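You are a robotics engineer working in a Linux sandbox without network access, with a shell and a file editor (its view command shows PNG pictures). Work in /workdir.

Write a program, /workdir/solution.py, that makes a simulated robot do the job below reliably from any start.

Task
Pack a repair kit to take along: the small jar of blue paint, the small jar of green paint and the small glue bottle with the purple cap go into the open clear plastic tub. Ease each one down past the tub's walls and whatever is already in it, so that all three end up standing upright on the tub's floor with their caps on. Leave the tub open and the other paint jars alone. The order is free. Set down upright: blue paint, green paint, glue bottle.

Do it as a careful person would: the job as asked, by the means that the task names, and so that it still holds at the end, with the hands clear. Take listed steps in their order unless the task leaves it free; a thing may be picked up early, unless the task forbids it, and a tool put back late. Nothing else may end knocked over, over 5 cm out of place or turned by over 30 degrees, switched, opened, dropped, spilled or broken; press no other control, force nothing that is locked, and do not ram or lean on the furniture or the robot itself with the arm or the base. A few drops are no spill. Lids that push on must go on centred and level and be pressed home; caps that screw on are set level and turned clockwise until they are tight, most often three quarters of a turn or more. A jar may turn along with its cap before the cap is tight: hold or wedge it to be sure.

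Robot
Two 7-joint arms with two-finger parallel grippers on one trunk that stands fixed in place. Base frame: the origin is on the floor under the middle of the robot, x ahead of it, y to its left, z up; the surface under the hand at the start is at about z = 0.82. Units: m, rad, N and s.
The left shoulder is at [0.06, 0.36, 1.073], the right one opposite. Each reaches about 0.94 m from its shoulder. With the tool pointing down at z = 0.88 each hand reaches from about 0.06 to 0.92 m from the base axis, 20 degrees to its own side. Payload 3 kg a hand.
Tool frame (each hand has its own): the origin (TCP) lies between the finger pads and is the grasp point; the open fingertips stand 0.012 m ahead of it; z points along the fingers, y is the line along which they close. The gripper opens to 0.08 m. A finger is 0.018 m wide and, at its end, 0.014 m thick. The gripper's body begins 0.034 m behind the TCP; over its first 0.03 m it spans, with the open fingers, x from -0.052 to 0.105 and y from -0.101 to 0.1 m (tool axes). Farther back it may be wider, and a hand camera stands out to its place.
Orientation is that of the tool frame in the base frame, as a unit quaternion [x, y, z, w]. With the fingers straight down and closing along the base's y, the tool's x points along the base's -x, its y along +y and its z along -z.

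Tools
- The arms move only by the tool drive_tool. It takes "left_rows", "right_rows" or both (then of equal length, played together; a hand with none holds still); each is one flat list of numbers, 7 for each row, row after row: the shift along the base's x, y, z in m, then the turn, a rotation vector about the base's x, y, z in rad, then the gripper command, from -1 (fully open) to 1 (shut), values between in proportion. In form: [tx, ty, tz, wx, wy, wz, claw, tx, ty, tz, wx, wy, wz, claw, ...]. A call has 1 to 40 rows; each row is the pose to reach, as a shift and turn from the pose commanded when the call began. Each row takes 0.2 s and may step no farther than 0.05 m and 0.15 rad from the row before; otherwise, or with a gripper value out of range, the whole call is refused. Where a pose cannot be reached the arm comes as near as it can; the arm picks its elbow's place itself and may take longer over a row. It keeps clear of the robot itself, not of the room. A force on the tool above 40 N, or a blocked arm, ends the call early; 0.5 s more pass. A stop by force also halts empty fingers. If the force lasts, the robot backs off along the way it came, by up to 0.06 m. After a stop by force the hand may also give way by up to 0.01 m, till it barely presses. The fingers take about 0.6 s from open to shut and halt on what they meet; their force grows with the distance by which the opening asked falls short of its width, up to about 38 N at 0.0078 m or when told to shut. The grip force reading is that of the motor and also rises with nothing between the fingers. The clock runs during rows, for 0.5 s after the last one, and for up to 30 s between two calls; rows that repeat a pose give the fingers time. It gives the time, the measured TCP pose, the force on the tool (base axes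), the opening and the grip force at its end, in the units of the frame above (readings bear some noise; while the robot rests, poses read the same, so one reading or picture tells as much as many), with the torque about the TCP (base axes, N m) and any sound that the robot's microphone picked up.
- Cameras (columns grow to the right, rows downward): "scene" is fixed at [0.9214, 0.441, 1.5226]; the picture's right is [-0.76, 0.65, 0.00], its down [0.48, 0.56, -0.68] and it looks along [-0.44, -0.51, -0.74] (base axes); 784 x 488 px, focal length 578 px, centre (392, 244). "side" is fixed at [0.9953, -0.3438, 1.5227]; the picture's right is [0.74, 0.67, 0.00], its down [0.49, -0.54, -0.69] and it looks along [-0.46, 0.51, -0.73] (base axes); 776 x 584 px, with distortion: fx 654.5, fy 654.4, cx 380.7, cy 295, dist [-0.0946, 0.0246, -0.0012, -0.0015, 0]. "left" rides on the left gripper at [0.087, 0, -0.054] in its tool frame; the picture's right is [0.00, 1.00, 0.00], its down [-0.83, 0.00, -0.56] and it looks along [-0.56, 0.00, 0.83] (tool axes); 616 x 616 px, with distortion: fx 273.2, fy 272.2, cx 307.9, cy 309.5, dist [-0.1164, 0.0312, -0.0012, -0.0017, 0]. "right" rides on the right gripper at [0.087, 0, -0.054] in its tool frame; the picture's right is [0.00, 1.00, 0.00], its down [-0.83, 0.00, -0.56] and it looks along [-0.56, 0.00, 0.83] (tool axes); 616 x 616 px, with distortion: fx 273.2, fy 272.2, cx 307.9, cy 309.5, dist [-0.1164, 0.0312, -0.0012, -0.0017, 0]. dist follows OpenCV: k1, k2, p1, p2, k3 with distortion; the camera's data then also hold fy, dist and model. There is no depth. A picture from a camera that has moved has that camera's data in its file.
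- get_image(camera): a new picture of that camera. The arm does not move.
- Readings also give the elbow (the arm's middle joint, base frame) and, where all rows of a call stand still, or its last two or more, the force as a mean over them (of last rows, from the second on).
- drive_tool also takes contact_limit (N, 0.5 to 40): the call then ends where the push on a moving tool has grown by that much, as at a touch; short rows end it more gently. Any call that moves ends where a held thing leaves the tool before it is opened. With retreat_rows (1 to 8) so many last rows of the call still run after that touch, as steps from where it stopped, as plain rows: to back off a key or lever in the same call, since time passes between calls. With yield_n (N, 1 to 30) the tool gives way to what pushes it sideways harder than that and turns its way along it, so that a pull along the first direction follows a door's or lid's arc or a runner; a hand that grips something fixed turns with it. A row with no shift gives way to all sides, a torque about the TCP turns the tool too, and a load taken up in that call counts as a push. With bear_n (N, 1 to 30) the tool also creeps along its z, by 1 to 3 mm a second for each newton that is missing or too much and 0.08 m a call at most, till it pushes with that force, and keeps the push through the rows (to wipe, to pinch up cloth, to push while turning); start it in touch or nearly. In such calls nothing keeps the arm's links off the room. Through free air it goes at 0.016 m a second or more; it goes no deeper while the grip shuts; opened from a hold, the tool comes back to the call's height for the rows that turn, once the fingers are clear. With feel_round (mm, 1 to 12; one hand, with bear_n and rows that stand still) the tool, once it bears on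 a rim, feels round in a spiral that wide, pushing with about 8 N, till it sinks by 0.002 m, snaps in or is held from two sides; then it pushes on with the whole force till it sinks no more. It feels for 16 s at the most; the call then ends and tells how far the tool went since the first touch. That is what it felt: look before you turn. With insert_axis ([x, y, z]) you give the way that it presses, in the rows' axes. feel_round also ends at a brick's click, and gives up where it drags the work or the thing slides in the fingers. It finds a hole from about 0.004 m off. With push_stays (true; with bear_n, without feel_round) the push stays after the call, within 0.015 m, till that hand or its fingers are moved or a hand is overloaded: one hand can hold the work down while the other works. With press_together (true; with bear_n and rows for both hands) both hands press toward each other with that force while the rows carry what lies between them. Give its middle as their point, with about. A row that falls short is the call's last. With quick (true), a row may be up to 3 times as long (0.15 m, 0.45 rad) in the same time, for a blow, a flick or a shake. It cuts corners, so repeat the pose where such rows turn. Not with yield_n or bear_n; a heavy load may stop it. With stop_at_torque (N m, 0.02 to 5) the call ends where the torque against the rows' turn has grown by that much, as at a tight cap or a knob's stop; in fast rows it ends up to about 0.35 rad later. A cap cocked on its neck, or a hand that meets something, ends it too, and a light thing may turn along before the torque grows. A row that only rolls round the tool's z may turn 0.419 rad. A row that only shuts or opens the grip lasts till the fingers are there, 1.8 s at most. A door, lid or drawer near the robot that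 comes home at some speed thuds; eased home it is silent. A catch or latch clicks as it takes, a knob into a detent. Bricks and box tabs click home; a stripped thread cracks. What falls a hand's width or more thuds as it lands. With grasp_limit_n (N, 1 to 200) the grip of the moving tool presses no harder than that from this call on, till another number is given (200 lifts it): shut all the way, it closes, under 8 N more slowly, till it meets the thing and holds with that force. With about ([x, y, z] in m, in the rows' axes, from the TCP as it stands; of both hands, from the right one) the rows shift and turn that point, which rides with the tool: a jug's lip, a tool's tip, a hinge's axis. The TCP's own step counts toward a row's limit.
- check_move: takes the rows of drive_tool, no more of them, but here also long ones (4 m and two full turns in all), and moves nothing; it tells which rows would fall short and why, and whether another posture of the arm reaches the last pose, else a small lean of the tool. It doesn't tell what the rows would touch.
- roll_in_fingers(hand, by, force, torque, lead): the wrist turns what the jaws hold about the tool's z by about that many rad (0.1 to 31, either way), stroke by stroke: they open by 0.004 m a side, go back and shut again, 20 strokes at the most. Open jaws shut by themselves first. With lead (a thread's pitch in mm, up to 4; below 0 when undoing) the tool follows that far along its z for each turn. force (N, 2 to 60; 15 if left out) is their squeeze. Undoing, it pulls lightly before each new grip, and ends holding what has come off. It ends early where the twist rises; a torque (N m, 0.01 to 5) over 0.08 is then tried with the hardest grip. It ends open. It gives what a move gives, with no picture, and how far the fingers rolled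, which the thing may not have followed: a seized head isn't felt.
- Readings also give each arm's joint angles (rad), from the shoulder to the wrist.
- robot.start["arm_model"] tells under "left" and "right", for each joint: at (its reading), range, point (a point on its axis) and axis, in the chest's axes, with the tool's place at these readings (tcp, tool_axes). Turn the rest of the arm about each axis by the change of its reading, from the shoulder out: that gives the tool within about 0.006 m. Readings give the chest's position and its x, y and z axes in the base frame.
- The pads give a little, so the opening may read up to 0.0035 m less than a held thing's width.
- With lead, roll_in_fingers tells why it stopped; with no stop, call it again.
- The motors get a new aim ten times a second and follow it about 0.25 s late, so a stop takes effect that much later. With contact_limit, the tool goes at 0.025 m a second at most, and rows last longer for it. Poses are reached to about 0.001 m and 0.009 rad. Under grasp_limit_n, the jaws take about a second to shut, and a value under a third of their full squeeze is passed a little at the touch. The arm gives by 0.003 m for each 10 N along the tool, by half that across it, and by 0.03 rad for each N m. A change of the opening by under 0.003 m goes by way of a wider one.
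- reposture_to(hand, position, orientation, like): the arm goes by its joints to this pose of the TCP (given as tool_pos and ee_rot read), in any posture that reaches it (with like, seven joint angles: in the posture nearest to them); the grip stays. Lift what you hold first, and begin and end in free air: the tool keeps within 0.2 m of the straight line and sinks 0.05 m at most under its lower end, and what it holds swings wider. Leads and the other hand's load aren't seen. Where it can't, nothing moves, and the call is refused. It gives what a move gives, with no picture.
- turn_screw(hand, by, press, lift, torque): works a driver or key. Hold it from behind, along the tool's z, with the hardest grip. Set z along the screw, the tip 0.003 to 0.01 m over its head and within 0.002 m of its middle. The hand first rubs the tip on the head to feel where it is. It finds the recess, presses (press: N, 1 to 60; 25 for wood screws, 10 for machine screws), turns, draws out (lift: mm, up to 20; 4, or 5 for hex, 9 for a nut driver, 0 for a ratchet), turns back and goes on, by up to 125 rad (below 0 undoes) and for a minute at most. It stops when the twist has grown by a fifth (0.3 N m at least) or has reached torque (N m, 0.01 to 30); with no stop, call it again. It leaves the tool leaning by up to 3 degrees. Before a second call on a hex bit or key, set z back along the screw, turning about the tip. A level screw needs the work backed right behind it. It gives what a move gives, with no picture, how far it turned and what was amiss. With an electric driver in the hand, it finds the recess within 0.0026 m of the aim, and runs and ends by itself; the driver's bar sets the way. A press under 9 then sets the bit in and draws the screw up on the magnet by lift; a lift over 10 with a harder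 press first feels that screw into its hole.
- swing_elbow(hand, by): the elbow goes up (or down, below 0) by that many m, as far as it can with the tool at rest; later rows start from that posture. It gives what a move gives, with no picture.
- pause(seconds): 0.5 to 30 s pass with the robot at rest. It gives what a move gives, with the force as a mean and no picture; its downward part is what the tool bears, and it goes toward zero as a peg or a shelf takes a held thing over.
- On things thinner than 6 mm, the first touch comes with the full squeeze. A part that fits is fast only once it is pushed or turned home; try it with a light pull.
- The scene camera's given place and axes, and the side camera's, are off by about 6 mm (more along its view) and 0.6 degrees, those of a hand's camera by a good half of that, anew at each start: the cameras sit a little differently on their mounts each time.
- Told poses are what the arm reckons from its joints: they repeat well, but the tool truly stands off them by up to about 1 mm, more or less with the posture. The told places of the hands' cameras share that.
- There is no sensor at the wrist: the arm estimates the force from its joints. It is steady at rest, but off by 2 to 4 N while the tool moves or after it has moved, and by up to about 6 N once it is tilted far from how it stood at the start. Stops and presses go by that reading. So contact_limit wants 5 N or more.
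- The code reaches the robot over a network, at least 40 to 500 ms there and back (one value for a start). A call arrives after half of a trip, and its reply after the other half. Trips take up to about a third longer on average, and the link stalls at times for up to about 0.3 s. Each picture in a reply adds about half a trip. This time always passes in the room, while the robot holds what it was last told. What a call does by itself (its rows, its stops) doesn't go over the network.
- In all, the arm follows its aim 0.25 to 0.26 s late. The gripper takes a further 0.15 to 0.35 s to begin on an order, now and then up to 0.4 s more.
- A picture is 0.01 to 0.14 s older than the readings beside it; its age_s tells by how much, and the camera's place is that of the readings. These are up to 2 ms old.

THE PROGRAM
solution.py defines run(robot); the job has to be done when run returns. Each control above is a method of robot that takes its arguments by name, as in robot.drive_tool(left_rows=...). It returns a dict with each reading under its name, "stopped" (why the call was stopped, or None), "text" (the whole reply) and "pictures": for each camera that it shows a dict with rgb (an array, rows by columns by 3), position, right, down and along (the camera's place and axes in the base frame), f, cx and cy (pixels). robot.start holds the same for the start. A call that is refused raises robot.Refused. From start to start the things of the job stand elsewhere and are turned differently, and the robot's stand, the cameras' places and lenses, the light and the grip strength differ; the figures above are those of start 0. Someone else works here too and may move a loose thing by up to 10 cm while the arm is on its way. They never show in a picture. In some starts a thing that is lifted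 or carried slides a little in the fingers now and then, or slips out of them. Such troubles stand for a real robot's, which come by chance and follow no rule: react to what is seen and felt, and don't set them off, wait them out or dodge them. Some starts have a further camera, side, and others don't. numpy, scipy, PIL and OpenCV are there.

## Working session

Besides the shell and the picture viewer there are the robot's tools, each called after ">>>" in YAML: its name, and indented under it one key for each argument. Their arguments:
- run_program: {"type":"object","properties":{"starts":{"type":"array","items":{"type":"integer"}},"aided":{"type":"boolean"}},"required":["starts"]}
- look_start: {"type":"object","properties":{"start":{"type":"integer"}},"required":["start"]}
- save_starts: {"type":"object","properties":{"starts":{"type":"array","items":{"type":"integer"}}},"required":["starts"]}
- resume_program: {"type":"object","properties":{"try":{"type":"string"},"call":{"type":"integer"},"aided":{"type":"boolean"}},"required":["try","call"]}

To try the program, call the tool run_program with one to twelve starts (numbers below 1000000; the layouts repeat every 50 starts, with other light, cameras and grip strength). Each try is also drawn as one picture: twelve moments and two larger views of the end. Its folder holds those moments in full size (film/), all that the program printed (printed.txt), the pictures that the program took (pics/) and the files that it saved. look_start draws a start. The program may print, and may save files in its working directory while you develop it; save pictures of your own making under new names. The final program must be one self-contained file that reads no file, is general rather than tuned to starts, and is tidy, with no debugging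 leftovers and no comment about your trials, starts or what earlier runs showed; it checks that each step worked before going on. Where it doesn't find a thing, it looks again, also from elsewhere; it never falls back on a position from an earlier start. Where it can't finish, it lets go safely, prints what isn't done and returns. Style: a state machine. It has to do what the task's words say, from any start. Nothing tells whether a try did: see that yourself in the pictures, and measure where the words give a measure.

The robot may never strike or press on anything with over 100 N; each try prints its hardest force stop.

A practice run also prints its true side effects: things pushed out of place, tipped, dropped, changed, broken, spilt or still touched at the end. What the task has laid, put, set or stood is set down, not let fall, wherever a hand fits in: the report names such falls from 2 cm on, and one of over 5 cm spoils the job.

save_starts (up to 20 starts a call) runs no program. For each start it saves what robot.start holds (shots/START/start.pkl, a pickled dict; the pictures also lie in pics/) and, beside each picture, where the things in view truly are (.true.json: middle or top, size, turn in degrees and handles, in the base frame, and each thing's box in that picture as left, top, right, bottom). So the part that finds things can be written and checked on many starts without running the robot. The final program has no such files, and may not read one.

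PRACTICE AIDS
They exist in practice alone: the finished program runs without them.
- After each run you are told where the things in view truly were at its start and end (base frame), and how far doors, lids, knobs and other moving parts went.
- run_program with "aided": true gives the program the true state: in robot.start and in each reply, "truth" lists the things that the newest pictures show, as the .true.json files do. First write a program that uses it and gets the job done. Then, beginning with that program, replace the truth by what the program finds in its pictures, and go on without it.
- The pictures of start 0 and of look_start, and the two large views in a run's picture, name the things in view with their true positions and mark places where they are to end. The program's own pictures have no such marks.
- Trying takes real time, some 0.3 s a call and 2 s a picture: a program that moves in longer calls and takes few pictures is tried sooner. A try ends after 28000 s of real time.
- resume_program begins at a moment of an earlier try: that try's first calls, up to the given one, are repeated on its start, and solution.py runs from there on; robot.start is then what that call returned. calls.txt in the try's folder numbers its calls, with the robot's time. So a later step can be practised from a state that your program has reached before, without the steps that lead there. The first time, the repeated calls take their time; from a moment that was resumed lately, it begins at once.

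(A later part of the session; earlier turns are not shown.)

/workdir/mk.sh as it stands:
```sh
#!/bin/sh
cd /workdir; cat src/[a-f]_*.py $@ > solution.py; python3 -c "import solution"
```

```bash
cd /workdir && cat src/a_head.py src/e_body.py && cat harness.py drop.py drop4.py summ.sh lg2.sh
```

```text
"""Pack the blue paint, the green paint and the glue bottle upright into the clear tub.

The hand cameras are calibrated on the bench's grain, and the things and the tub are found by fitting their outlines.
A state machine then moves one thing at a time, and looks or feels after each step whether it worked.
"""
import contextlib
import copy
import itertools
from dataclasses import dataclass, replace
from enum import Enum, auto
from functools import cached_property

import cv2
import numpy as np
from scipy.optimize import least_squares
from scipy.spatial.transform import Rotation

UP = np.array([0.0, 0.0, 1.0])
HANDS = ("left", "right")
SIDE = {"left": 1.0, "right": -1.0}

BENCH_Z = 0.82
BENCH_AREA = ((0.50, 1.04), (-0.55, 0.60))      # the part of the bench that is searched

RIM_Z = BENCH_Z + 0.061
FLOOR_Z = BENCH_Z + 0.004
RIM_OUTER = (0.0805, 0.0447, 0.024)             # half length, half width, corner radius
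RIM_INNER = (0.075, 0.0392, 0.018)
FLAT_FLOOR = (0.067, 0.031, 0.012)
WALL_TAPER = 0.07


@dataclass(frozen=True)
class Shape:
    """A round thing with a cap; heights count from its foot."""
    radius: float
    shoulder: float
    cap_radius: float
    cap_middle: float
    height: float
    grip_at: float
    parts: tuple        # the cap and the body's coloured band as they show: from, to, radius
    tones: tuple        # how these two look

    def depth(self, tilt):
        """How far its lowest point lies under the middle of its foot."""
        return self.radius * np.abs(np.sin(tilt)) + self.height * np.maximum(-np.cos(tilt), 0)


JAR = Shape(radius=0.017, shoulder=0.039, cap_radius=0.016, cap_middle=0.0475, height=0.053, grip_at=0.048,
            parts=((0.042, 0.0525, 0.0156), (0.002, 0.035, 0.016)), tones=("black", "not wood"))
BOTTLE = Shape(radius=0.0135, shoulder=0.053, cap_radius=0.010, cap_middle=0.072, height=0.088, grip_at=0.066,
               parts=((0.056, 0.0877, 0.0098), (0.007, 0.045, 0.0135)), tones=("purple", "purple"))
BLUE, GREEN, GLUE, OTHER = "blue paint", "green paint", "glue bottle", "other paint"
KIT = (BLUE, GREEN, GLUE)
SHAPES = {BLUE: JAR, GREEN: JAR, GLUE: BOTTLE, OTHER: JAR}


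@dataclass(frozen=True, eq=False)
class Thing:
    name: str
    foot: np.ndarray
    axis: np.ndarray

    @property
    def shape(self):
        return SHAPES[self.name]

    @property
    def tilt(self):
        return float(np.arccos(np.clip(self.axis[2], -1, 1)))

    @property
    def heading(self):
        return float(np.arctan2(self.axis[1], self.axis[0]))

    @property
    def upright(self):
        return self.tilt < 0.15

    @property
    def middle(self):
        return self.at(self.shape.height / 2)

    @property
    def level(self):
        """The height of its lowest point."""
        return self.foot[2] - self.shape.depth(self.tilt)

    def at(self, height):
        return self.foot + height * self.axis


@dataclass(frozen=True, eq=False)
class Tub:
    centre: np.ndarray
    yaw: float

    def to_local(self, points):
        c, s = np.cos(self.yaw), np.sin(self.yaw)
        return (np.asarray(points)[..., :2] - self.centre) @ np.array([[c, -s], [s, c]])

    def to_base(self, local, z):
        c, s = np.cos(self.yaw), np.sin(self.yaw)
        flat = self.centre + np.asarray(local, float) @ np.array([[c, s], [-s, c]])
        return np.concatenate([flat, np.full_like(flat[..., :1], z)], axis=-1)

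    def outside(self, points, outline):
        """Signed level distance from one of the tub's rounded outlines."""
        over = np.abs(self.to_local(points)) - (np.array(outline[:2]) - outline[2])
        return corner_distance(over[..., 0], over[..., 1]) - outline[2]

    @property
    def middle(self):
        return np.r_[self.centre, RIM_Z]

    @property
    def surroundings(self):
        return [(middle - 0.13, middle + 0.13) for middle in self.centre]

    def ground(self, points):
        """The height of the tub's floor or of the bench, whichever is under each point."""
        return np.where(self.outside(points, RIM_INNER) < 0, FLOOR_Z, BENCH_Z)

    def holds(self, thing):
        return self.outside(thing.middle, RIM_INNER) < 0

    def offset_from(self, other):
        turn = abs(np.sin(self.yaw - other.yaw))
        return np.linalg.norm(self.centre - other.centre) + 0.05 * turn

    def strays_from(self, home):
        return np.linalg.norm(self.centre - home.centre) > 0.04 or abs(np.sin(self.yaw - home.yaw)) > 0.35


def corner_distance(a, b):
    """Signed distance from the region where both a and b are negative."""
    return np.hypot(np.maximum(a, 0), np.maximum(b, 0)) + np.minimum(np.maximum(a, b), 0)


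def direction(tilt, heading):
    return np.stack([np.sin(tilt) * np.cos(heading), np.sin(tilt) * np.sin(heading), np.cos(tilt)], axis=-1)


# ---------------------------------------------------------------- motion

OPEN = 0.08
SHUT = 0.0
TRAVEL_Z = BENCH_Z + 0.16


class Body:
    """The two arms: straight moves between poses, the grippers, the hand cameras and the latest readings."""

    def __init__(self, robot):
        self.robot = robot
        self.reading = robot.start
        self.reach = {hand: Reach(hand, robot.start) for hand in HANDS}
        self.asked_gap = {hand: OPEN for hand in HANDS}
        self.mount = {hand: np.zeros(6) for hand in HANDS}

    def axes(self, hand):
        return Rotation.from_quat(self.reading[hand + "_ee_rot"]).as_matrix()

    def pose(self, hand):
        axes = self.axes(hand)
        yaw = np.arctan2(-axes[0, 1], axes[1, 1])
        lean = np.arctan2(axes[0, 2] * np.cos(yaw) + axes[1, 2] * np.sin(yaw), -axes[2, 2])
        return Pose(np.array(self.reading[hand + "_tool_pos"]), yaw, lean)

    def gap(self, hand):
        return self.reading[hand + "_finger_gap"]

    def look(self, hand):
        picture = self.robot.get_image(camera=hand)["pictures"][hand]
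        return View(picture, self.mount[hand], hand_mask(picture["rgb"].shape, self.gap(hand)))

    def misturn(self, hand, pose):
        """The rotation vector by which the hand is turned away from the pose."""
        return Rotation.from_matrix(self.axes(hand) @ pose.axes.T).as_rotvec()

    def corners(self, hand, poses):
        """Place, yaw, lean and the further turn (none, but at the outset) of the present pose and of the given ones."""
        here = self.pose(hand)
        return [np.r_[pose.position, self.reach[hand].unwound(pose.position, pose.yaw), pose.lean,
                      self.misturn(hand, here) * (pose is here)] for pose in (here, *poses)]

    def path(self, hand, poses, speed):
        """The state for each row of a move through the poses; each leg starts and ends softly."""
        corners, states = self.corners(hand, poses), []
        for start, end in itertools.pairwise(corners):
            shift, turn = np.linalg.norm((end - start)[:3]), np.linalg.norm((end - start)[3:])
            rows = max(shift / (0.2 * speed), turn / min(0.13, speed))
            weights = np.r_[0.5, np.ones(int(np.ceil(max(rows - 1, 0)))), 0.5]
            states += [start + (end - start) * part for part in np.cumsum(weights) / weights.sum()]
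        return states + corners[-1:]

    def rows(self, hand, states):
        states = np.array(states)
        turns = Rotation.from_rotvec(states[:, 5:]) * Rotation.from_matrix(tool_axes(*states.T[3:5]) @ self.axes(hand).T)
        claw = np.full(len(states), 1 - 2 * self.asked_gap[hand] / OPEN)
        return np.c_[states[:, :3] - self.pose(hand).position, turns.as_rotvec(), claw].ravel().tolist()

    def is_at(self, hand, pose):
        return (np.linalg.norm(self.pose(hand).position - pose.position) < 0.004
                and np.linalg.norm(self.misturn(hand, pose)) < 0.08)

    def can_follow(self, hand, poses):
        states = [start + (end - start) * part for start, end in itertools.pairwise(self.corners(hand, poses))
                  for part in (1 / 3, 2 / 3, 1.0)]
        try:
            reply = self.robot.check_move(**{hand + "_rows": self.rows(hand, states)})
        except self.robot.Refused:
            return False
        return hand + " hand would fall short" not in reply

    def move_hands(self, routes, speed=0.2, **options):
        """Drive each hand through its poses; True if nothing stopped the move and all hands got there."""
        paths = {hand: self.path(hand, poses, speed) for hand, poses in routes.items()}
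        length = max(map(len, paths.values()))
        paths = {hand: path + path[-1:] * (length - len(path)) for hand, path in paths.items()}
        for part in np.array_split(np.arange(length), -(-length // 22)):
            stretch = slice(max(part[0] - 1, 0), part[-1] + 1)
            rows = {hand + "_rows": self.rows(hand, path[stretch]) for hand, path in paths.items()}
            try:
                self.reading = self.robot.drive_tool(**rows, **options)
            except self.robot.Refused:
                return False
            if self.reading["stopped"]:
                return False
        return all(self.is_at(hand, poses[-1]) for hand, poses in routes.items())

    def move(self, hand, *poses, gap=None, speed=0.2, **options):
        if gap is not None:
            self.asked_gap[hand] = gap
        return self.move_hands({hand: poses}, speed, **options)

    def way_to(self, hand, pose):
        """Poses that bring the hand to the given one over the top of everything on the bench."""
        here = self.pose(hand)
        before = [here.at_height(TRAVEL_Z)] if here.position[2] < TRAVEL_Z - 0.01 else []
        after = [pose.at_height(TRAVEL_Z)] if pose.position[2] < TRAVEL_Z - 0.01 else []
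        return [*before, *after, pose]

    def awkward(self, hand):
        """Whether the elbow has wandered far to one side."""
        return abs(self.reading[hand + "_joint angles"][2]) > 0.9

    def park(self, *hands):
        """Take the hands to their rests beside the work, with the elbows up."""
        spots = {hand: Pose(np.array([0.45, 0.48 * SIDE[hand], 1.08]), 0.0, 0.0) for hand in hands}
        routes = {hand: self.way_to(hand, spot) for hand, spot in spots.items()
                  if np.linalg.norm(self.pose(hand).position - spot.position) > 0.02}
        if routes and not self.move_hands(routes):
            return
        for hand in filter(self.awkward, hands):
            with contextlib.suppress(self.robot.Refused):
                self.reading = self.robot.reposture_to(
                    hand=hand, position=self.reading[hand + "_tool_pos"], orientation=self.reading[hand + "_ee_rot"],
                    like=self.robot.start[hand + "_joint angles"])

    def grip(self, hand, *gaps):
        """Take the fingers through the openings, one a row, with the arm at rest."""
        rows = [float(value) for gap in (*gaps, gaps[-1]) for value in (0, 0, 0, 0, 0, 0, 1 - 2 * gap / OPEN)]
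        self.asked_gap[hand] = gaps[-1]
        self.reading = self.robot.drive_tool(**{hand + "_rows": rows})
        return self.gap(hand)


# ======== development harness
import pickle, time, traceback
N={'slate blue paint pot':BLUE,'moss green paint pot':GREEN,'super glue bottle':GLUE,'yellow ochre paint pot':OTHER,'storage tub':'tub'}
class Spy:
    def __init__(s,robot):
        s.r=robot;s.start={'arm_model':{h:{'point':[[0.06,0.36*y,0.0]]} for h,y in(('left',1),('right',-1))},**robot.start};s.Refused=robot.Refused;s.log=open('log.txt','w');s.W={};s.shots=[];s.p=None;s.state='';s.rel=None;s.note(robot.start)
    def say(s,*a): print(round(s.p.body.reading['clock'],1) if s.p else 0,*a,file=s.log,flush=True)
    def note(s,r):
        held=s.p.transfer.thing.name if s.p and s.p.holding else None
        for t in r.get('truth',[]):
            k=N.get(t['name'])
            if not k: continue
            if k in s.W and k!=held and s.state not in('MOVE_TUB','SET_TUB_DOWN') and (np.linalg.norm(np.array(t['centre'])-s.W[k]['centre'])>(.0012 if k=='tub' else .0025) or abs(t.get('tilt',0)-s.W[k].get('tilt',0))>4): s.say('   !moved',k,s.W[k]['centre'],'->',t['centre'],'yaw',t['yaw'],'tilt',t.get('tilt'))
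            s.W[k]=t
            if k==held and s.p.transfer and s.p.hand+'_tool_pos' in r:
                rel=(np.array(t['centre'])-r[s.p.hand+'_tool_pos'])@Rotation.from_quat(r[s.p.hand+'_ee_rot']).as_matrix()
                if s.rel is not None and np.linalg.norm(rel-s.rel)>.003: s.say('   !slid',k,(rel*1e3).round(),'was',(s.rel*1e3).round(),'tilt',t.get('tilt'),'gap',r[s.p.hand+'_finger_gap'],'tcp',r[s.p.hand+'_tool_pos'],'t',r['clock']);s.rel=rel
                if s.rel is None: s.rel=rel
        if not held: s.rel=None
    def __getattr__(s,n):
        def call(**k):
            try: r=getattr(s.r,n)(**k)
            except s.r.Refused as e: s.say('   refused',n,str(e)[:150]);raise
            if n=='get_image':
                s.shots.append((k['camera'],r['pictures'][k['camera']],{a:b for a,b in s.p.body.reading.items() if a not in('pictures','arm_model','truth','text')},s.state,r.get('truth',[])))
            if n=='check_move':
                if any('short' in a for a in r): s.say('   check:',r['text'].replace('\n',' ')[:200])
            else: s.note(r)
            if r.get('stopped'):
                h=[h for h in HANDS if h+'_rows' in k][0]
                s.say('   stop',r['stopped'][:70],r[h+'_tool_pos'],r[h+'_contact_force'],r[h+'_finger_gap'])
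            return r
        return call
class Logged(Packer):
    def step(self,state):
        s=self.body.robot;s.state=state.name;n=len(s.shots);t0=time.process_time()
        nxt=Packer.step(self,state);x=''
        if state is State.PLAN and nxt is State.APPROACH:
            t=self.transfer;x=f"{t.thing.name} {t.grasp.hand} c{t.cost:.1f} h{t.grasp.height} open{t.grasp.opening:.3f} pick{np.degrees([t.grasp.pose.yaw,t.grasp.pose.lean]).round()} place{np.degrees([t.place.yaw,t.place.lean]).round()} goal{t.goal.foot.round(3)} tilt{np.degrees(t.goal.tilt):.0f}"
        if nxt is State.TAKE_TUB:
            t=self.tub_move;x=f'{t.hand} c{t.cost:.1f} pick{t.pick.position.round(3)}{np.degrees([t.pick.yaw,t.pick.lean]).round()} n{len(t.route)} lift{t.route[0].position[2]-t.pick.position[2]:.3f} to{(t.place.position-t.pick.position)[:2].round(3)}'
        if state in(State.TAKE_TUB,State.MOVE_TUB,State.LEAVE_TUB): x=f"gap {self.body.gap(self.tub_move.hand)} tub {s.W.get('tub',{}).get('centre')} {s.W.get('tub',{}).get('yaw')} {s.W.get('tub',{}).get('tilt')}"
        if state in(State.CALIBRATE,State.LOOK_ROUND,State.SEARCH,State.INSPECT,State.FOLLOW_TUB) and self.scene:
            x=f"tub{self.scene.tub.centre.round(3)}{np.degrees(self.scene.tub.yaw):.0f} "+' '.join(f"{t.name[:3]}{t.middle[:2].round(3)}"+('' if t.upright else f"t{np.degrees(t.tilt):.0f}h{np.degrees(t.heading):.0f}")+(f'z{t.level:.3f}' if t.level>.826 else '') for t in self.scene.things)
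        if state in(State.GRASP,State.LOWER) : x=f"gap {self.body.gap(self.hand)} dz {(self.body.pose(self.hand).position-(self.transfer.place if state is State.LOWER else self.transfer.grasp.pose).position)[2]*1e3:.1f} in hand {None if s.rel is None else (s.rel*1e3).round()}"
        s.say(state.name,'>',nxt.name,f'#{len(s.shots)} cpu{time.process_time()-t0:.1f}',x)
        return nxt
def run(robot):
    s=Spy(robot);s.p=p=Logged(s)
    try: p.run()
    except Exception: s.say(traceback.format_exc());raise
    finally:
        s.say('END',{k:(t['centre'],t.get('tilt')) for k,t in s.W.items()})
        pickle.dump(s.shots,open('shots.pkl','wb'));pickle.dump({h:(p.body.mount[h],0,0) for h in HANDS},open('mounts.pkl','wb'))

# ======== practice-only: deliberate drops
DROPS=2;DROP_FROM=.45;DROP_P=.5
_ga=Spy.__getattr__
def _sab(s,n):
    f=_ga(s,n)
    if n!='drive_tool': return f
    def call(**k):
        if 'rng' not in s.__dict__: s.rng=np.random.default_rng(int(time.time()*1e3)%100000);s.nd=0
        p=s.p
        if s.state=='CARRY' and p.holding and s.nd<DROPS and p.scene.tub.holds(p.transfer.goal):
            key=p.hand+'_rows';R=np.reshape(k[key],(-1,7))
            if np.hypot(*R[-1,:2])>.03 and s.rng.random()<(1 if p.transfer.thing.name==GLUE and s.nd==0 else DROP_P):
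                i=int(s.rng.uniform(DROP_FROM,1.)*len(R));R=np.r_[R,R[-1:].repeat(6,0)];R[i:i+2,6]=0.;s.nd+=1
                s.say('   !sabotage',p.transfer.thing.name,i,len(R)-6);k[key]=[float(x) for x in R.ravel()]
                f(**k);r=s.r.pause(seconds=2);s.note(r);t=s.W[p.transfer.thing.name];tub=Tub(np.array(s.W['tub']['centre'][:2]),np.radians(s.W['tub']['yaw']))
                s.say('   !landed',tub.to_local(np.array(t['centre'])).round(3),t['centre'][2],'tilt',t['tilt'],'yaw rel',t['yaw']-s.W['tub']['yaw'])
                return r
        return f(**k)
    return call
Spy.__getattr__=_sab
DROPS=4;DROP_FROM=.15;DROP_P=.7
#!/bin/sh
# one block per start: outcome, landings, odd states
for d in runs/$1_start*; do echo "== $d $(wc -l < $d/log.txt) $(cat $d/printed.txt)"; grep -E "landed|TUB|SHAKE|ASIDE|LOOK_ROUND > S|Trace|Error" $d/log.txt | cut -c1-${2:-100}; done
#!/bin/sh
./lg.sh $1 $2 $3 ${4:-125} | grep -vE "LOWER > REL|GRASP > CARRY|slid|SEARCH > INSPECT|CARRY > BACK" | sed -E 's/ open[.0-9]+//; s/PLAN > APPROACH//; s/INSPECT > PLAN//; s/stopped in row//'
```

```bash
cd /workdir && cat src/b_camera.py src/c_sight.py
```

```text
# ---------------------------------------------------------------- cameras

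class View:
    """One picture with its camera model; `mount` corrects the told camera pose in the camera's own axes."""

    def __init__(self, picture, mount=None, blind=None):
        self.picture = picture
        self.rgb = np.ascontiguousarray(picture["rgb"]).astype(np.float32)
        self.focal = np.array([picture["f"], picture.get("fy", picture["f"])])
        self.centre = np.array([picture["cx"], picture["cy"]])
        self.dist = np.array(picture.get("dist", np.zeros(5)), float)
        self.free = np.ones(self.rgb.shape[:2], np.float32) if blind is None else 1.0 - blind.astype(np.float32)
        self.set_mount(np.zeros(6) if mount is None else mount)

    def set_mount(self, mount):
        told = np.stack([self.picture[k] for k in ("right", "down", "along")], axis=1)
        self.origin = np.asarray(self.picture["position"]) + told @ mount[:3]
        self.axes = told @ Rotation.from_rotvec(mount[3:]).as_matrix()

    def project(self, points):
        """Pixels of points in the base frame; those far outside the field of view land off the picture."""
        local = (np.asarray(points) - self.origin) @ self.axes
        depth = np.maximum(local[..., 2], 1e-4)
        x, y = local[..., 0] / depth, local[..., 1] / depth
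        k1, k2, p1, p2, k3 = self.dist
        r2 = np.minimum(x * x + y * y, 4.0)
        gain = 1 + r2 * (k1 + r2 * (k2 + r2 * k3))
        x, y = np.clip(x, -4, 4), np.clip(y, -4, 4)
        bent = np.stack([x * gain + 2 * p1 * x * y + p2 * (r2 + 2 * x * x),
                         y * gain + p1 * (r2 + 2 * y * y) + 2 * p2 * x * y], axis=-1)
        return np.where(local[..., 2:] > 1e-3, self.centre + self.focal * bent, -1e3)

    def rays(self, pixels):
        matrix = np.array([[self.focal[0], 0, self.centre[0]], [0, self.focal[1], self.centre[1]], [0, 0, 1]])
        flat = cv2.undistortPointsIter(np.asarray(pixels, float).reshape(-1, 1, 2), matrix, self.dist, None, None,
                                       (cv2.TERM_CRITERIA_COUNT, 20, 0))[:, 0]
        return np.c_[flat, np.ones(len(flat))] @ self.axes.T

    def on_level(self, pixels, z):
        """Where the rays through these pixels meet the level plane at height z."""
        rays = self.rays(pixels)
        return self.origin + rays * ((z - self.origin[2]) / np.minimum(rays[:, 2:], -1e-3))

    def read(self, image, pixels):
        """Values of `image` at the pixels (an array of rows by columns by 2), and how much each is in view."""
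        pixels = pixels.astype(np.float32)
        values = cv2.remap(image, pixels, None, cv2.INTER_LINEAR, borderMode=cv2.BORDER_REPLICATE)
        return values, cv2.remap(self.free, pixels, None, cv2.INTER_LINEAR, borderValue=0)

    def sample(self, image, points):
        return self.read(image, self.project(points))

    def faces(self, point):
        """Whether the point is seen from above, well inside the picture and clear of the hand."""
        sight = self.origin - point
        around = point + 0.03 * direction(np.full((1, 8), np.pi / 2), np.arange(8)[None] * np.pi / 4)
        return sight[2] > 0.6 * np.linalg.norm(sight) and self.sample(self.free, around)[1].min() > 0.99

    def without(self, things, slack=0.0):
        """This view with what the things cover left out; `slack` lengthens them past their feet."""
        view = copy.copy(self)
        view.tones, view.free = self.tones, self.free.copy()
        for thing in things:
            outline = silhouettes(self.origin, thing.foot[None], thing.axis[None], -slack, thing.shape.height + 0.002,
                                  thing.shape.radius + 0.002)
            pixels = self.project(outline[0])
            if pixels.min() > -500:
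                cv2.fillPoly(view.free, [np.int32(pixels)], 0.0)
        return view

    @cached_property
    def wood(self):
        """The bench's chroma and brightness in this picture: the middle of the warm colours on the bench."""
        values, seen = self.sample(self.rgb, level_grid(*BENCH_AREA, BENCH_Z, 0.004))
        values = values[seen > 0.99]
        tint = chroma(values)
        warm = (tint[:, 0] - tint[:, 1] > 0.3) & (values[:, 1] > 50)
        if warm.sum() < 50:
            return np.array([0.2, -0.35]), 150.0
        return np.median(tint[warm], axis=0), float(np.median(values[warm, 1]))

    @cached_property
    def tones(self):
        """For each look that tells things apart: how much each pixel has it."""
        tint, light = self.wood
        rgb = blur(self.rgb, 0.7)
        high, low, hue = rgb.max(axis=-1), rgb.min(axis=-1), chroma(rgb)
        purple = ramp(hue.min(axis=-1), 0.05, 0.45)
        return {"black": np.clip(0.47 - np.log((2.5 * high - 1.5 * low + 1) / light), 0, 1.67) / 0.75 * (1 - purple),
                "purple": purple,
                "not wood": ramp(np.linalg.norm(hue - np.float32(tint), axis=-1), 0.15, 0.45),
                "pale": np.log(low + 15)}


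def level_grid(x_range, y_range, z, step):
    x, y = np.meshgrid(np.arange(*x_range, step), np.arange(*y_range, step), indexing="ij")
    return np.stack([x, y, np.full_like(x, z)], axis=-1)


def blur(image, sigma):
    return cv2.GaussianBlur(image, (0, 0), sigma)


def ramp(values, zero_at, one_at):
    return np.clip((values - zero_at) / (one_at - zero_at), 0, 1)


def chroma(rgb):
    """Red over green and blue over green, as logarithms."""
    log = np.log(rgb + 6.0)
    return np.stack([log[..., 0] - log[..., 1], log[..., 2] - log[..., 1]], axis=-1)


def hand_mask(shape, gap):
    """The part of a hand camera's picture that the gripper's own body and fingers may cover."""
    mask = np.zeros(shape[:2], np.uint8)
    mask[490:] = 1
    inner = 2600 * gap / 2 - 22
    for side in (-1, 1):
        outline = np.array([[inner, 365], [inner + 100, 365], [inner + 240, 495], [inner + 20, 495], [inner, 470]])
        cv2.fillPoly(mask, [np.int32(outline * [side, 1] + [shape[1] / 2, 0])], 1)
    return mask


def bench_texture(view, grid):
    """The wood grain on the grid, and where bare wood is seen."""
    tint, light = view.wood
    values, seen = view.sample(view.rgb, grid)
    smooth = blur(values, 1.5)
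    bare = (np.linalg.norm(chroma(smooth) - tint, axis=-1) < 0.11) & (smooth[..., 1] > 0.55 * light) & (seen > 0.99)
    bare &= np.linalg.norm(grid - view.origin, axis=-1) < 1.9 * (view.origin[2] - BENCH_Z)
    grey = np.log(values.sum(axis=-1) + 10)
    return np.clip(blur(grey, 1.0) - blur(grey, 5.0), -0.06, 0.06), bare


def match_patches(first, second, reach, half=20):
    """Patches of bare wood found in both textures: cell in the first, cell in the second, 2x2 weight."""
    (grain_a, bare_a), (grain_b, bare_b) = first, second
    usable = cv2.erode((bare_a & bare_b).astype(np.uint8), np.ones((2 * half + 7,) * 2, np.uint8), borderValue=0)
    edge = half + reach
    for i in range(edge, usable.shape[0] - edge - 1, 14):
        for j in range(edge, usable.shape[1] - edge - 1, 14):
            if not usable[i, j]:
                continue
            score = cv2.matchTemplate(grain_b[i - edge:i + edge + 1, j - edge:j + edge + 1],
                                      grain_a[i - half:i + half + 1, j - half:j + half + 1], cv2.TM_CCOEFF_NORMED)
            a, b = np.unravel_index(score.argmax(), score.shape)
            if score[a, b] < 0.6 or min(a, b) == 0 or max(a, b) == 2 * reach:
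                continue
            s = score[a - 1:a + 2, b - 1:b + 2].astype(float)
            mixed = (s[2, 2] + s[0, 0] - s[2, 0] - s[0, 2]) / 4
            curve = -np.array([[s[2, 1] + s[0, 1] - 2 * s[1, 1], mixed], [mixed, s[1, 2] + s[1, 0] - 2 * s[1, 1]]])
            size, turn = np.linalg.eigh(curve)
            if size[0] < 1e-4:
                continue
            shift = np.array([a, b]) - reach + np.linalg.solve(curve, [s[2, 1] - s[0, 1], s[1, 2] - s[1, 0]]) / 2
            weight = np.where(size > 0.015, np.sqrt(np.minimum(size, 0.15) / 0.15), 0.0)
            yield np.array([i, j], float), np.array([i, j]) + shift, weight[:, None] * turn.T


def calibrate_mount(views):
    """The mount correction under which the bench's grain lies at the same place in all views of one hand."""
    step = 0.001
    middle = np.mean([view.origin for view in views], axis=0)
    grid = level_grid((0.45, 1.0), (middle[1] - 0.35, middle[1] + 0.35), BENCH_Z, step)
    spread = np.array([0.003] * 3 + [0.006] * 3)
    mount, count, error = np.zeros(6), 0, np.inf
    for reach in (14, 6, 4):
        textures = [bench_texture(view, grid) for view in views]
        links = []
        for a, b in itertools.combinations(range(len(views)), 2):
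            found = list(match_patches(textures[a], textures[b], reach))
            if found:
                cells_a, cells_b, weights = map(np.array, zip(*found))
                pixels = [views[k].project(grid[0, 0] + step * np.c_[cells, np.zeros(len(cells))])
                          for k, cells in ((a, cells_a), (b, cells_b))]
                links.append((a, b, *pixels, weights))
        if not links:
            break

        def misfit(scaled):
            for view in views:
                view.set_mount(scaled * spread)
            gaps = [np.einsum("nij,nj->ni", w, (views[a].on_level(pa, BENCH_Z) - views[b].on_level(pb, BENCH_Z))[:, :2])
                    for a, b, pa, pb, w in links]
            return np.r_[np.concatenate(gaps).ravel() / (reach * 1e-4), scaled]

        fit = least_squares(misfit, mount / spread, loss="soft_l1")
        mount = fit.x * spread
        gaps = np.abs(misfit(fit.x)[:-6]) * reach * 1e-4
        count, error = len(gaps) // 2, float(np.median(gaps[gaps > 0]))
    return mount, count, error


# ---------------------------------------------------------------- finding the things and the tub

ODD_POSE_HANDICAP = 0.06        # by so much a leaning pose has to fit better than a standing or lying one


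def climb(score, start, steps, scales):
    """Pattern search for the best parameters; `score` takes a batch of them and the present scale."""
    best = np.array(start, float)
    pattern = np.array(list(itertools.product(*[(0, -step, step) if step else (0,) for step in steps])))
    for scale in scales:
        for _ in range(5):
            winner = score(best + scale * pattern, scale).argmax()
            best += scale * pattern[winner]
            if winner == 0:
                break
    return best


def edge_contrast(view, tone, outlines, depth, limit=1.0, counted=True):
    """For each closed outline: how far the tone inside exceeds that outside, summed along it, and its length in view."""
    pixels = view.project(outlines)
    along = np.roll(pixels, -1, axis=1) - np.roll(pixels, 1, axis=1)
    length = np.linalg.norm(along, axis=-1, keepdims=True) + 1e-6
    normal = along[..., ::-1] * [1, -1] / length
    normal *= np.sign((normal * length * (pixels - pixels.mean(axis=1, keepdims=True))).sum(axis=(1, 2), keepdims=True))
    offset = normal * np.maximum(depth * view.focal[0] / np.linalg.norm(outlines - view.origin, axis=-1, keepdims=True), 1.0)
    inside, seen_inside = view.read(view.tones[tone], pixels - offset)
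    outside, seen_outside = view.read(view.tones[tone], pixels + offset)
    weight = np.minimum(length[..., 0] / 2, 40) * seen_inside * seen_outside * counted
    return (weight * np.clip(inside - outside, -limit, limit)).sum(axis=1), weight.sum(axis=1)


def silhouettes(eye, feet, axes, low, high, radius):
    """The outlines of cylinders as seen from `eye`."""
    height = ((eye - feet) * axes).sum(axis=-1, keepdims=True)
    toward = eye - feet - height * axes
    distance = np.linalg.norm(toward, axis=-1, keepdims=True) + 1e-9
    toward /= distance
    tangent = np.arccos(np.minimum(radius / distance, 1))
    arc, side = np.linspace(-1, 1, 13), np.linspace(low, high, 6)[1:-1]
    near, far = tangent * arc, np.pi - (np.pi - tangent) * arc
    turn = np.hstack([np.where(height > high, far, near), tangent + 0 * side,
                      np.where(height < low, far, near)[:, ::-1], -tangent + 0 * side])[..., None]
    rise = np.r_[high + 0 * arc, side[::-1], low + 0 * arc, side][:, None]
    return (feet[:, None] + rise * axes[:, None]
            + radius * (np.cos(turn) * toward[:, None] + np.sin(turn) * np.cross(axes, toward)[:, None]))


def covered(eye, points, feet, axes, low, high, radius):
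    """Whether the rays from `eye` through the points also pass through the cylinders."""
    start, rays, axes = (eye - feet)[:, None], points - eye, axes[:, None]
    rise, climb_rate = (start * axes).sum(axis=-1), (rays * axes).sum(axis=-1) + 1e-9
    start, rays = start - rise[..., None] * axes, rays - climb_rate[..., None] * axes
    nearest = -(start * rays).sum(axis=-1) / ((rays ** 2).sum(axis=-1) + 1e-12)
    reach = (np.clip(rise + nearest * climb_rate, low, high) - rise) / climb_rate
    return np.linalg.norm(start + reach[..., None] * rays, axis=-1) < radius


def likeness(views, shape, feet, axes, depth, others=()):
    """How well the outlines of the cap and of the band show in the views (0 to 1 each), and the cap outline's pixels."""
    sums = np.zeros((2, 2, len(feet)))
    for view, k in itertools.product(views, (0, 1)):
        outlines = silhouettes(view.origin, feet, axes, *shape.parts[k])
        bare = ~covered(view.origin, outlines, feet, axes, *shape.parts[1 - k])
        for other in others:
            low, high, radius = 0.0, other.shape.height + 0.001, other.shape.radius + 0.001
            bare &= ~covered(view.origin, outlines, other.foot[None], other.axis[None], low, high, radius)
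        sums[k] += edge_contrast(view, shape.tones[k], outlines, depth, counted=bare)
    return *(sums[:, 0] / (sums[:, 1] + 25)), sums[0, 1]


def match(views, shape, feet, axes, depth, others=()):
    cap, band, _ = likeness(views, shape, feet, axes, depth, others)
    return 0.7 * cap + 0.3 * band


def resting(shape, rests):
    """Feet and axes of things, from rows of the cap's x and y, the height of their lowest point, tilt and heading."""
    axes = direction(rests[:, 3], rests[:, 4])
    return np.c_[rests[:, :2] - shape.cap_middle * axes[:, :2], rests[:, 2] + shape.depth(rests[:, 3])], axes


def thing_at(name, rest):
    feet, axes = resting(SHAPES[name], np.array([rest]))
    return Thing(name, feet[0], axes[0])


def settle(views, thing, others=(), scales=(4, 2, 1, 0.4), free=False):
    """The thing's pose fitted to the views; unless it is free, it keeps its level, and stands or lies as it did."""
    shape = thing.shape
    leaning = not thing.upright and abs(thing.tilt - np.pi / 2) > 0.01
    steps = (0.001, 0.001, 0.001 * free, 0.04 * (free or leaning), 0.04 * (free or not thing.upright))
    rest = climb(lambda rests, scale: match(views, shape, *resting(shape, rests), 0.001 * max(scale, 0.8), others),
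                 [*thing.at(shape.cap_middle)[:2], thing.level, thing.tilt, thing.heading], steps, scales)
    return thing_at(thing.name, rest)


def evidence(views, thing, others=()):
    """How well the thing's cap and band show at its pose, and the pixels of cap outline that tell so."""
    return np.ravel(likeness(views, thing.shape, thing.foot[None], thing.axis[None], 0.002, others))


def clearness(views, thing):
    return match(views, thing.shape, thing.foot[None], thing.axis[None], 0.002)[0]


def cap_spots(views, tone, area, z, count):
    """The places at height z where the views agree best on a small patch of the tone."""
    step = 0.003
    grid = level_grid(*area, z, step)
    values, seen = zip(*(view.sample(view.tones[tone], grid) for view in views))
    mean = (np.array(values) * seen).sum(axis=0) / (np.sum(seen, axis=0) + 0.3)
    patch = blur(mean, 2) - blur(mean, 8)
    cells = np.argwhere((patch == cv2.dilate(patch, np.ones((7, 7), np.uint8))) & (patch > 0.12))
    return [grid[i, j, :2] for i, j in sorted(cells, key=lambda cell: -patch[tuple(cell)])[:count]]


def find_shapes(views, name, tub, bench, count, known):
    """Up to `count` more things of this name's shape, standing, lying or leaning on the tub, the clearest first."""
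    shape, found = SHAPES[name], []
    for tilt, handicap in ((0, 0.0), (np.pi / 2, 0.0), (0.5, ODD_POSE_HANDICAP), (1.0, ODD_POSE_HANDICAP)):
        headings = np.radians(np.arange(0, 360, 20)) if tilt else [0.0]
        z = BENCH_Z + 0.002 + shape.cap_middle * np.cos(tilt) + shape.radius * np.sin(tilt)
        for spot in cap_spots(views, shape.tones[0], BENCH_AREA, z, count + 5):
            if not bench.has_place_at(spot) or (handicap and tub.outside(spot, RIM_OUTER) > 0.04):
                continue
            rests = np.array([[*spot, BENCH_Z, tilt, heading] for heading in headings])
            rests[:, 2] = tub.ground(resting(shape, rests)[0])
            rough = match(views, shape, *resting(shape, rests), 0.005)
            if rough.max() > 0.25:
                thing = settle(views, thing_at(name, rests[rough.argmax()]), (), (4, 2, 1))
                found.append((clearness(views, thing) - handicap, thing))
    kept = []
    for score, thing in sorted(found, key=lambda entry: -entry[0]):
        if score > 0.44 and not any(overlap(thing, other) for other in (*known, *kept)):
            kept.append(thing)
    return [settle(views, thing, [t for t in kept if t is not thing], (2, 1, 0.4)) for thing in kept[:count]]


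def find_fallen(views, name, tub, known):
    """A thing of this name's shape in any pose in, on or beside the tub, from close views; None if none shows."""
    shape, views = SHAPES[name], [view.without(known) for view in views]
    rests = np.array([[*spot, z - shape.cap_middle * np.cos(tilt) - shape.depth(tilt), tilt, heading]
                      for z in np.arange(FLOOR_Z + 0.01, RIM_Z + shape.height, 0.01)
                      for spot in cap_spots(views, shape.tones[0], tub.surroundings, z, 3)
                      for tilt in np.radians(np.arange(0, 181, 30))
                      for heading in np.radians(np.arange(0, 360, 30))]).reshape(-1, 5)
    rests = rests[rests[:, 2] > BENCH_Z - 0.01]
    if not len(rests):
        return None
    guesses = []
    for rest in rests[np.argsort(-match(views, shape, *resting(shape, rests), 0.005))[:300]]:
        guess = thing_at(name, rest)
        if all(np.linalg.norm(guess.middle - other.middle) > 0.012 or guess.axis @ other.axis < 0.8 for other in guesses):
            guesses.append(guess)
    fits = [settle(views, guess, (), (5, 2.5, 1), free=True) for guess in guesses[:20]]
    best = max(fits, key=lambda fit: clearness(views, fit))
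    plain = [settle(views, seated(best, tilt, tub), (), (4, 2, 1, 0.4)) for tilt in (0.0, np.pi / 2)]
    best = max([best, *plain], key=lambda fit: clearness(views, fit) - ODD_POSE_HANDICAP * (fit is best))
    return best if evidence(views, best)[0] > 0.5 and not any(overlap(best, other) for other in known) else None


def seated(thing, tilt, tub):
    """The thing with its cap where it is, at this tilt, and on the ground or the rim, whichever is nearer."""
    level = min(tub.ground(thing.middle), RIM_Z, key=lambda z: abs(thing.level - z))
    return thing_at(thing.name, [*thing.at(thing.shape.cap_middle)[:2], level, tilt, thing.heading])


def overlap(first, second):
    cores = [np.array([t.at(h) for h in np.linspace(0.012, t.shape.height - 0.006, 4)]) for t in (first, second)]
    return np.linalg.norm(cores[0][:, None] - cores[1], axis=-1).min() < 0.022


def paint_colours(views, jar):
    """The shares of blue, green and other paint among what shows of the jar's paint."""
    across = np.cross(jar.axis, [0.6, 0.48, 0.64])
    across /= np.linalg.norm(across)
    turn = np.linspace(0, 2 * np.pi, 36, endpoint=False)[:, None]
    normals = np.cos(turn) * across + np.sin(turn) * np.cross(jar.axis, across)
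    heights = np.linspace(0.006, 0.033, 10)
    points = jar.foot + heights[:, None, None] * jar.axis + JAR.parts[1][2] * normals
    votes = np.zeros(3)
    for view in views:
        rays = view.origin - points
        rays /= np.linalg.norm(rays, axis=-1, keepdims=True)
        values, seen = view.sample(blur(view.rgb, 0.8), points)
        weight = seen * ((rays * normals).sum(axis=-1) > 0.35)
        (red, blue), light = np.moveaxis(chroma(values) - view.wood[0], -1, 0), values.max(axis=-1) / view.wood[1]
        kinds = ((blue - red > 0.25) & ((light < 0.42) | (blue - red > 0.85)),
                 (blue < -0.3) & (red < -0.02),
                 (blue < -0.55) & (red > 0.07))
        votes += [(weight * kind).sum() for kind in kinds]
    return votes / (votes.sum() + 5)


def rim_outline(outline, tubs):
    """Points round one of the rim's outlines, for rows of the tub's x, y and yaw."""
    length, width, radius = outline
    turn = np.linspace(0, np.pi / 2, 6)
    corner = np.c_[length - radius + radius * np.cos(turn), width - radius + radius * np.sin(turn)]
    quarter = np.r_[[[length, (width - radius) / 2.5]], corner, [[x * (length - radius), width] for x in np.arange(0.86, 0, -0.16)]]
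    half = np.r_[quarter, quarter[::-1] * [-1, 1]]
    return np.array([Tub(row[:2], row[2]).to_base(np.r_[half, -half], RIM_Z) for row in tubs])


def rim_likeness(views, tubs, depth):
    """How well the rim shows as a pale band (about 0 to 1), and the pixels of its outline in view."""
    outer, inner, limit = rim_outline(RIM_OUTER, tubs), rim_outline(RIM_INNER, tubs), 0.15
    contrast, pixels = sum(np.array(edge_contrast(view, "pale", outer, depth, limit)) for view in views)
    inner_contrast = sum(edge_contrast(view, "pale", inner, min(depth, 0.002), limit)[0] for view in views)
    return (contrast - 0.5 * inner_contrast) / limit / (pixels + 100), pixels


def settle_tub(views, tub, scales=(4, 2, 1, 0.4)):
    fit = climb(lambda tubs, scale: rim_likeness(views, tubs, max(0.001 * scale, 0.001))[0],
                [*tub.centre, tub.yaw], (0.001, 0.001, 0.015), scales)
    return Tub(fit[:2], fit[2])


def rim_evidence(views, tub):
    return np.ravel(rim_likeness(views, np.array([[*tub.centre, tub.yaw]]), 0.0015))


def find_tub(views, area=BENCH_AREA):
    """The tub, from the edges that the views agree on at the rim's height; None if it doesn't show."""
    step, half = 0.002, 50
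    grid = level_grid(*area, RIM_Z, step)
    slopes, cover = np.zeros((2, *grid.shape[:2]), np.float32), 0.5
    for view in views:
        pale, seen = view.sample(view.tones["pale"], grid)
        slope, seen = np.array(np.gradient(blur(pale, 0.8))), cv2.erode(seen, np.ones((5, 5), np.uint8))
        slopes += seen * slope / np.maximum(np.linalg.norm(slope, axis=0), 0.04)
        cover = cover + seen
    slopes = np.pad(slopes / cover, ((0, 0), (half, half), (half, half)))
    cells = step * np.moveaxis(np.mgrid[-half:half + 1, -half:half + 1], 0, -1)
    guesses = []
    for yaw in np.radians(np.arange(0, 180, 4)):
        inside = blur(np.float32(Tub(np.zeros(2), yaw).outside(cells, RIM_OUTER) < 0), 1.0)
        score = sum(cv2.matchTemplate(a, b, cv2.TM_CCORR) for a, b in zip(slopes, np.gradient(inside)))
        guesses.append((score.max(), Tub(grid[np.unravel_index(score.argmax(), score.shape)][:2], yaw)))
    fits = [settle_tub(views, tub, (2, 1, 0.4)) for _, tub in sorted(guesses, key=lambda guess: -guess[0])[:3]]
    best = max(fits, key=lambda tub: rim_evidence(views, tub)[0])
    return best if rim_evidence(views, best)[0] > 0.3 else None


def name_jars(views, jars, wanted):
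    """The jars under their names; each wanted name goes to the first jar that shows that paint."""
    named, wanted = [], set(wanted)
    for jar in jars:
        shares = paint_colours(views, jar)
        name = (BLUE, GREEN, OTHER)[shares.argmax()]
        named.append(replace(jar, name=name if name in wanted and 2 * shares.max() - shares.sum() > 0.25 else OTHER))
        wanted.discard(named[-1].name)
    return named


def find_things(views, tub, bench, known):
    """The things that show in the views besides the known ones."""
    views = [view.without(known) for view in views]
    wanted = set(KIT) - {thing.name for thing in known}
    bottles = find_shapes(views, GLUE, tub, bench, 1, known) if GLUE in wanted else []
    jars = find_shapes(views, OTHER, tub, bench, 4, (*known, *bottles))
    return name_jars(views, jars, wanted) + bottles


def refit(views, thing, things):
    """The thing fitted anew, or None if it isn't where it was; and the pixels of outline that tell so."""
    others = [other for other in things if other is not thing]
    fit = settle(views, thing, others, (2, 1, 0.4))
    cap, band, pixels = evidence(views, fit, others)
    shows = cap > 0.33 or (cap > 0.15 and band > 0.35)
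    return fit if shows and np.linalg.norm(fit.middle - thing.middle) < 0.008 else None, pixels


def came_along(before, after, thing):
    """Whether the thing has moved with the camera between two views, rather than stayed where it was."""
    across = np.cross(thing.axis, before.origin - thing.middle)
    across *= thing.shape.radius / np.linalg.norm(across)
    points = (thing.foot + np.linspace(-0.003, thing.shape.height, 60)[:, None, None] * thing.axis
              + np.linspace(-0.7, 0.7, 15)[:, None] * across + 0.7 * np.cross(across, thing.axis))
    first, seen = before.sample(blur(before.rgb, 1.5), points)
    misfits = []
    for shift in (0.0, after.origin - before.origin):
        second, still_seen = after.sample(blur(after.rgb, 1.5), points + shift)
        change = np.abs(np.log((second + 10) / (first + 10))).sum(axis=-1)
        misfits.append((change * seen * still_seen).sum() / ((seen * still_seen).sum() + 1))
    return misfits[1] < 0.8 * misfits[0]


def bench_shows(views, points):
    """Whether bare wood, and whether wood or the cutting mat, is seen through each point in one of the views."""
    bare = flat = np.zeros(points.shape[:2], bool)
    for view in views:
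        values, seen = view.sample(blur(view.rgb, 1.2), points)
        hue = chroma(values) - view.wood[0]
        wood = (np.linalg.norm(hue, axis=-1) < 0.15) & (values[..., 1] > 0.5 * view.wood[1]) & (seen > 0.99)
        mat = (hue[..., 0] < -0.55) & (np.abs(hue[..., 1] - 0.3) < 0.25) & (seen > 0.99)
        bare, flat = bare | wood, flat | wood | mat
    return bare, flat


class BenchMap:
    """Where the bench begins, and how far each place is from anything but wood, from clutter and from bulky things."""
    STEP = 0.005

    def __init__(self, views, tub, earlier):
        self.grid = level_grid(*BENCH_AREA, BENCH_Z, self.STEP)
        bare, flat = bench_shows(views, self.grid)
        self.front = earlier.front if earlier else np.median(self.grid[self.broad(bare).argmax(axis=0), 0, 0])
        self.flat = flat | (self.grid[..., 0] < self.front + 0.02) | (tub.outside(self.grid, RIM_OUTER) < 0.03)
        self.openness, self.clear = self.depth(np.pad(bare[1:-1, 1:-1], 1)), self.depth(self.flat)
        low = self.flat | bench_shows(views, self.grid + 0.05 * UP)[1]
        self.bulk = earlier.bulk if earlier else self.depth(~self.broad(~low))

    @staticmethod
    def broad(mask):
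        return cv2.morphologyEx(np.uint8(mask), cv2.MORPH_OPEN, cv2.getStructuringElement(cv2.MORPH_ELLIPSE, (9, 9))) > 0

    def depth(self, mask):
        return self.STEP * cv2.distanceTransform(cv2.medianBlur(np.uint8(mask), 3), cv2.DIST_L2, 5)

    def account_for(self, things):
        """What these things cover is no clutter."""
        for thing, share in itertools.product(things, (0.2, 0.8)):
            self.flat |= np.linalg.norm((self.grid - thing.at(share * thing.shape.height))[..., :2], axis=-1) < 0.044
        self.clear = self.depth(self.flat)

    def look_up(self, table, points):
        cells = np.rint((points[..., :2] - self.grid[0, 0, :2]) / self.STEP).astype(int)
        cells = np.clip(cells, 0, np.array(table.shape) - 1)
        return table[cells[..., 0], cells[..., 1]]

    def has_place_at(self, point):
        return point[0] > self.front - 0.015 and self.look_up(self.bulk, point) > 0.005
```

```bash
cd /workdir && cp -r src old/src_v7 && ./mk.sh harness.py drop.py drop4.py
```

```text
(no output)
```

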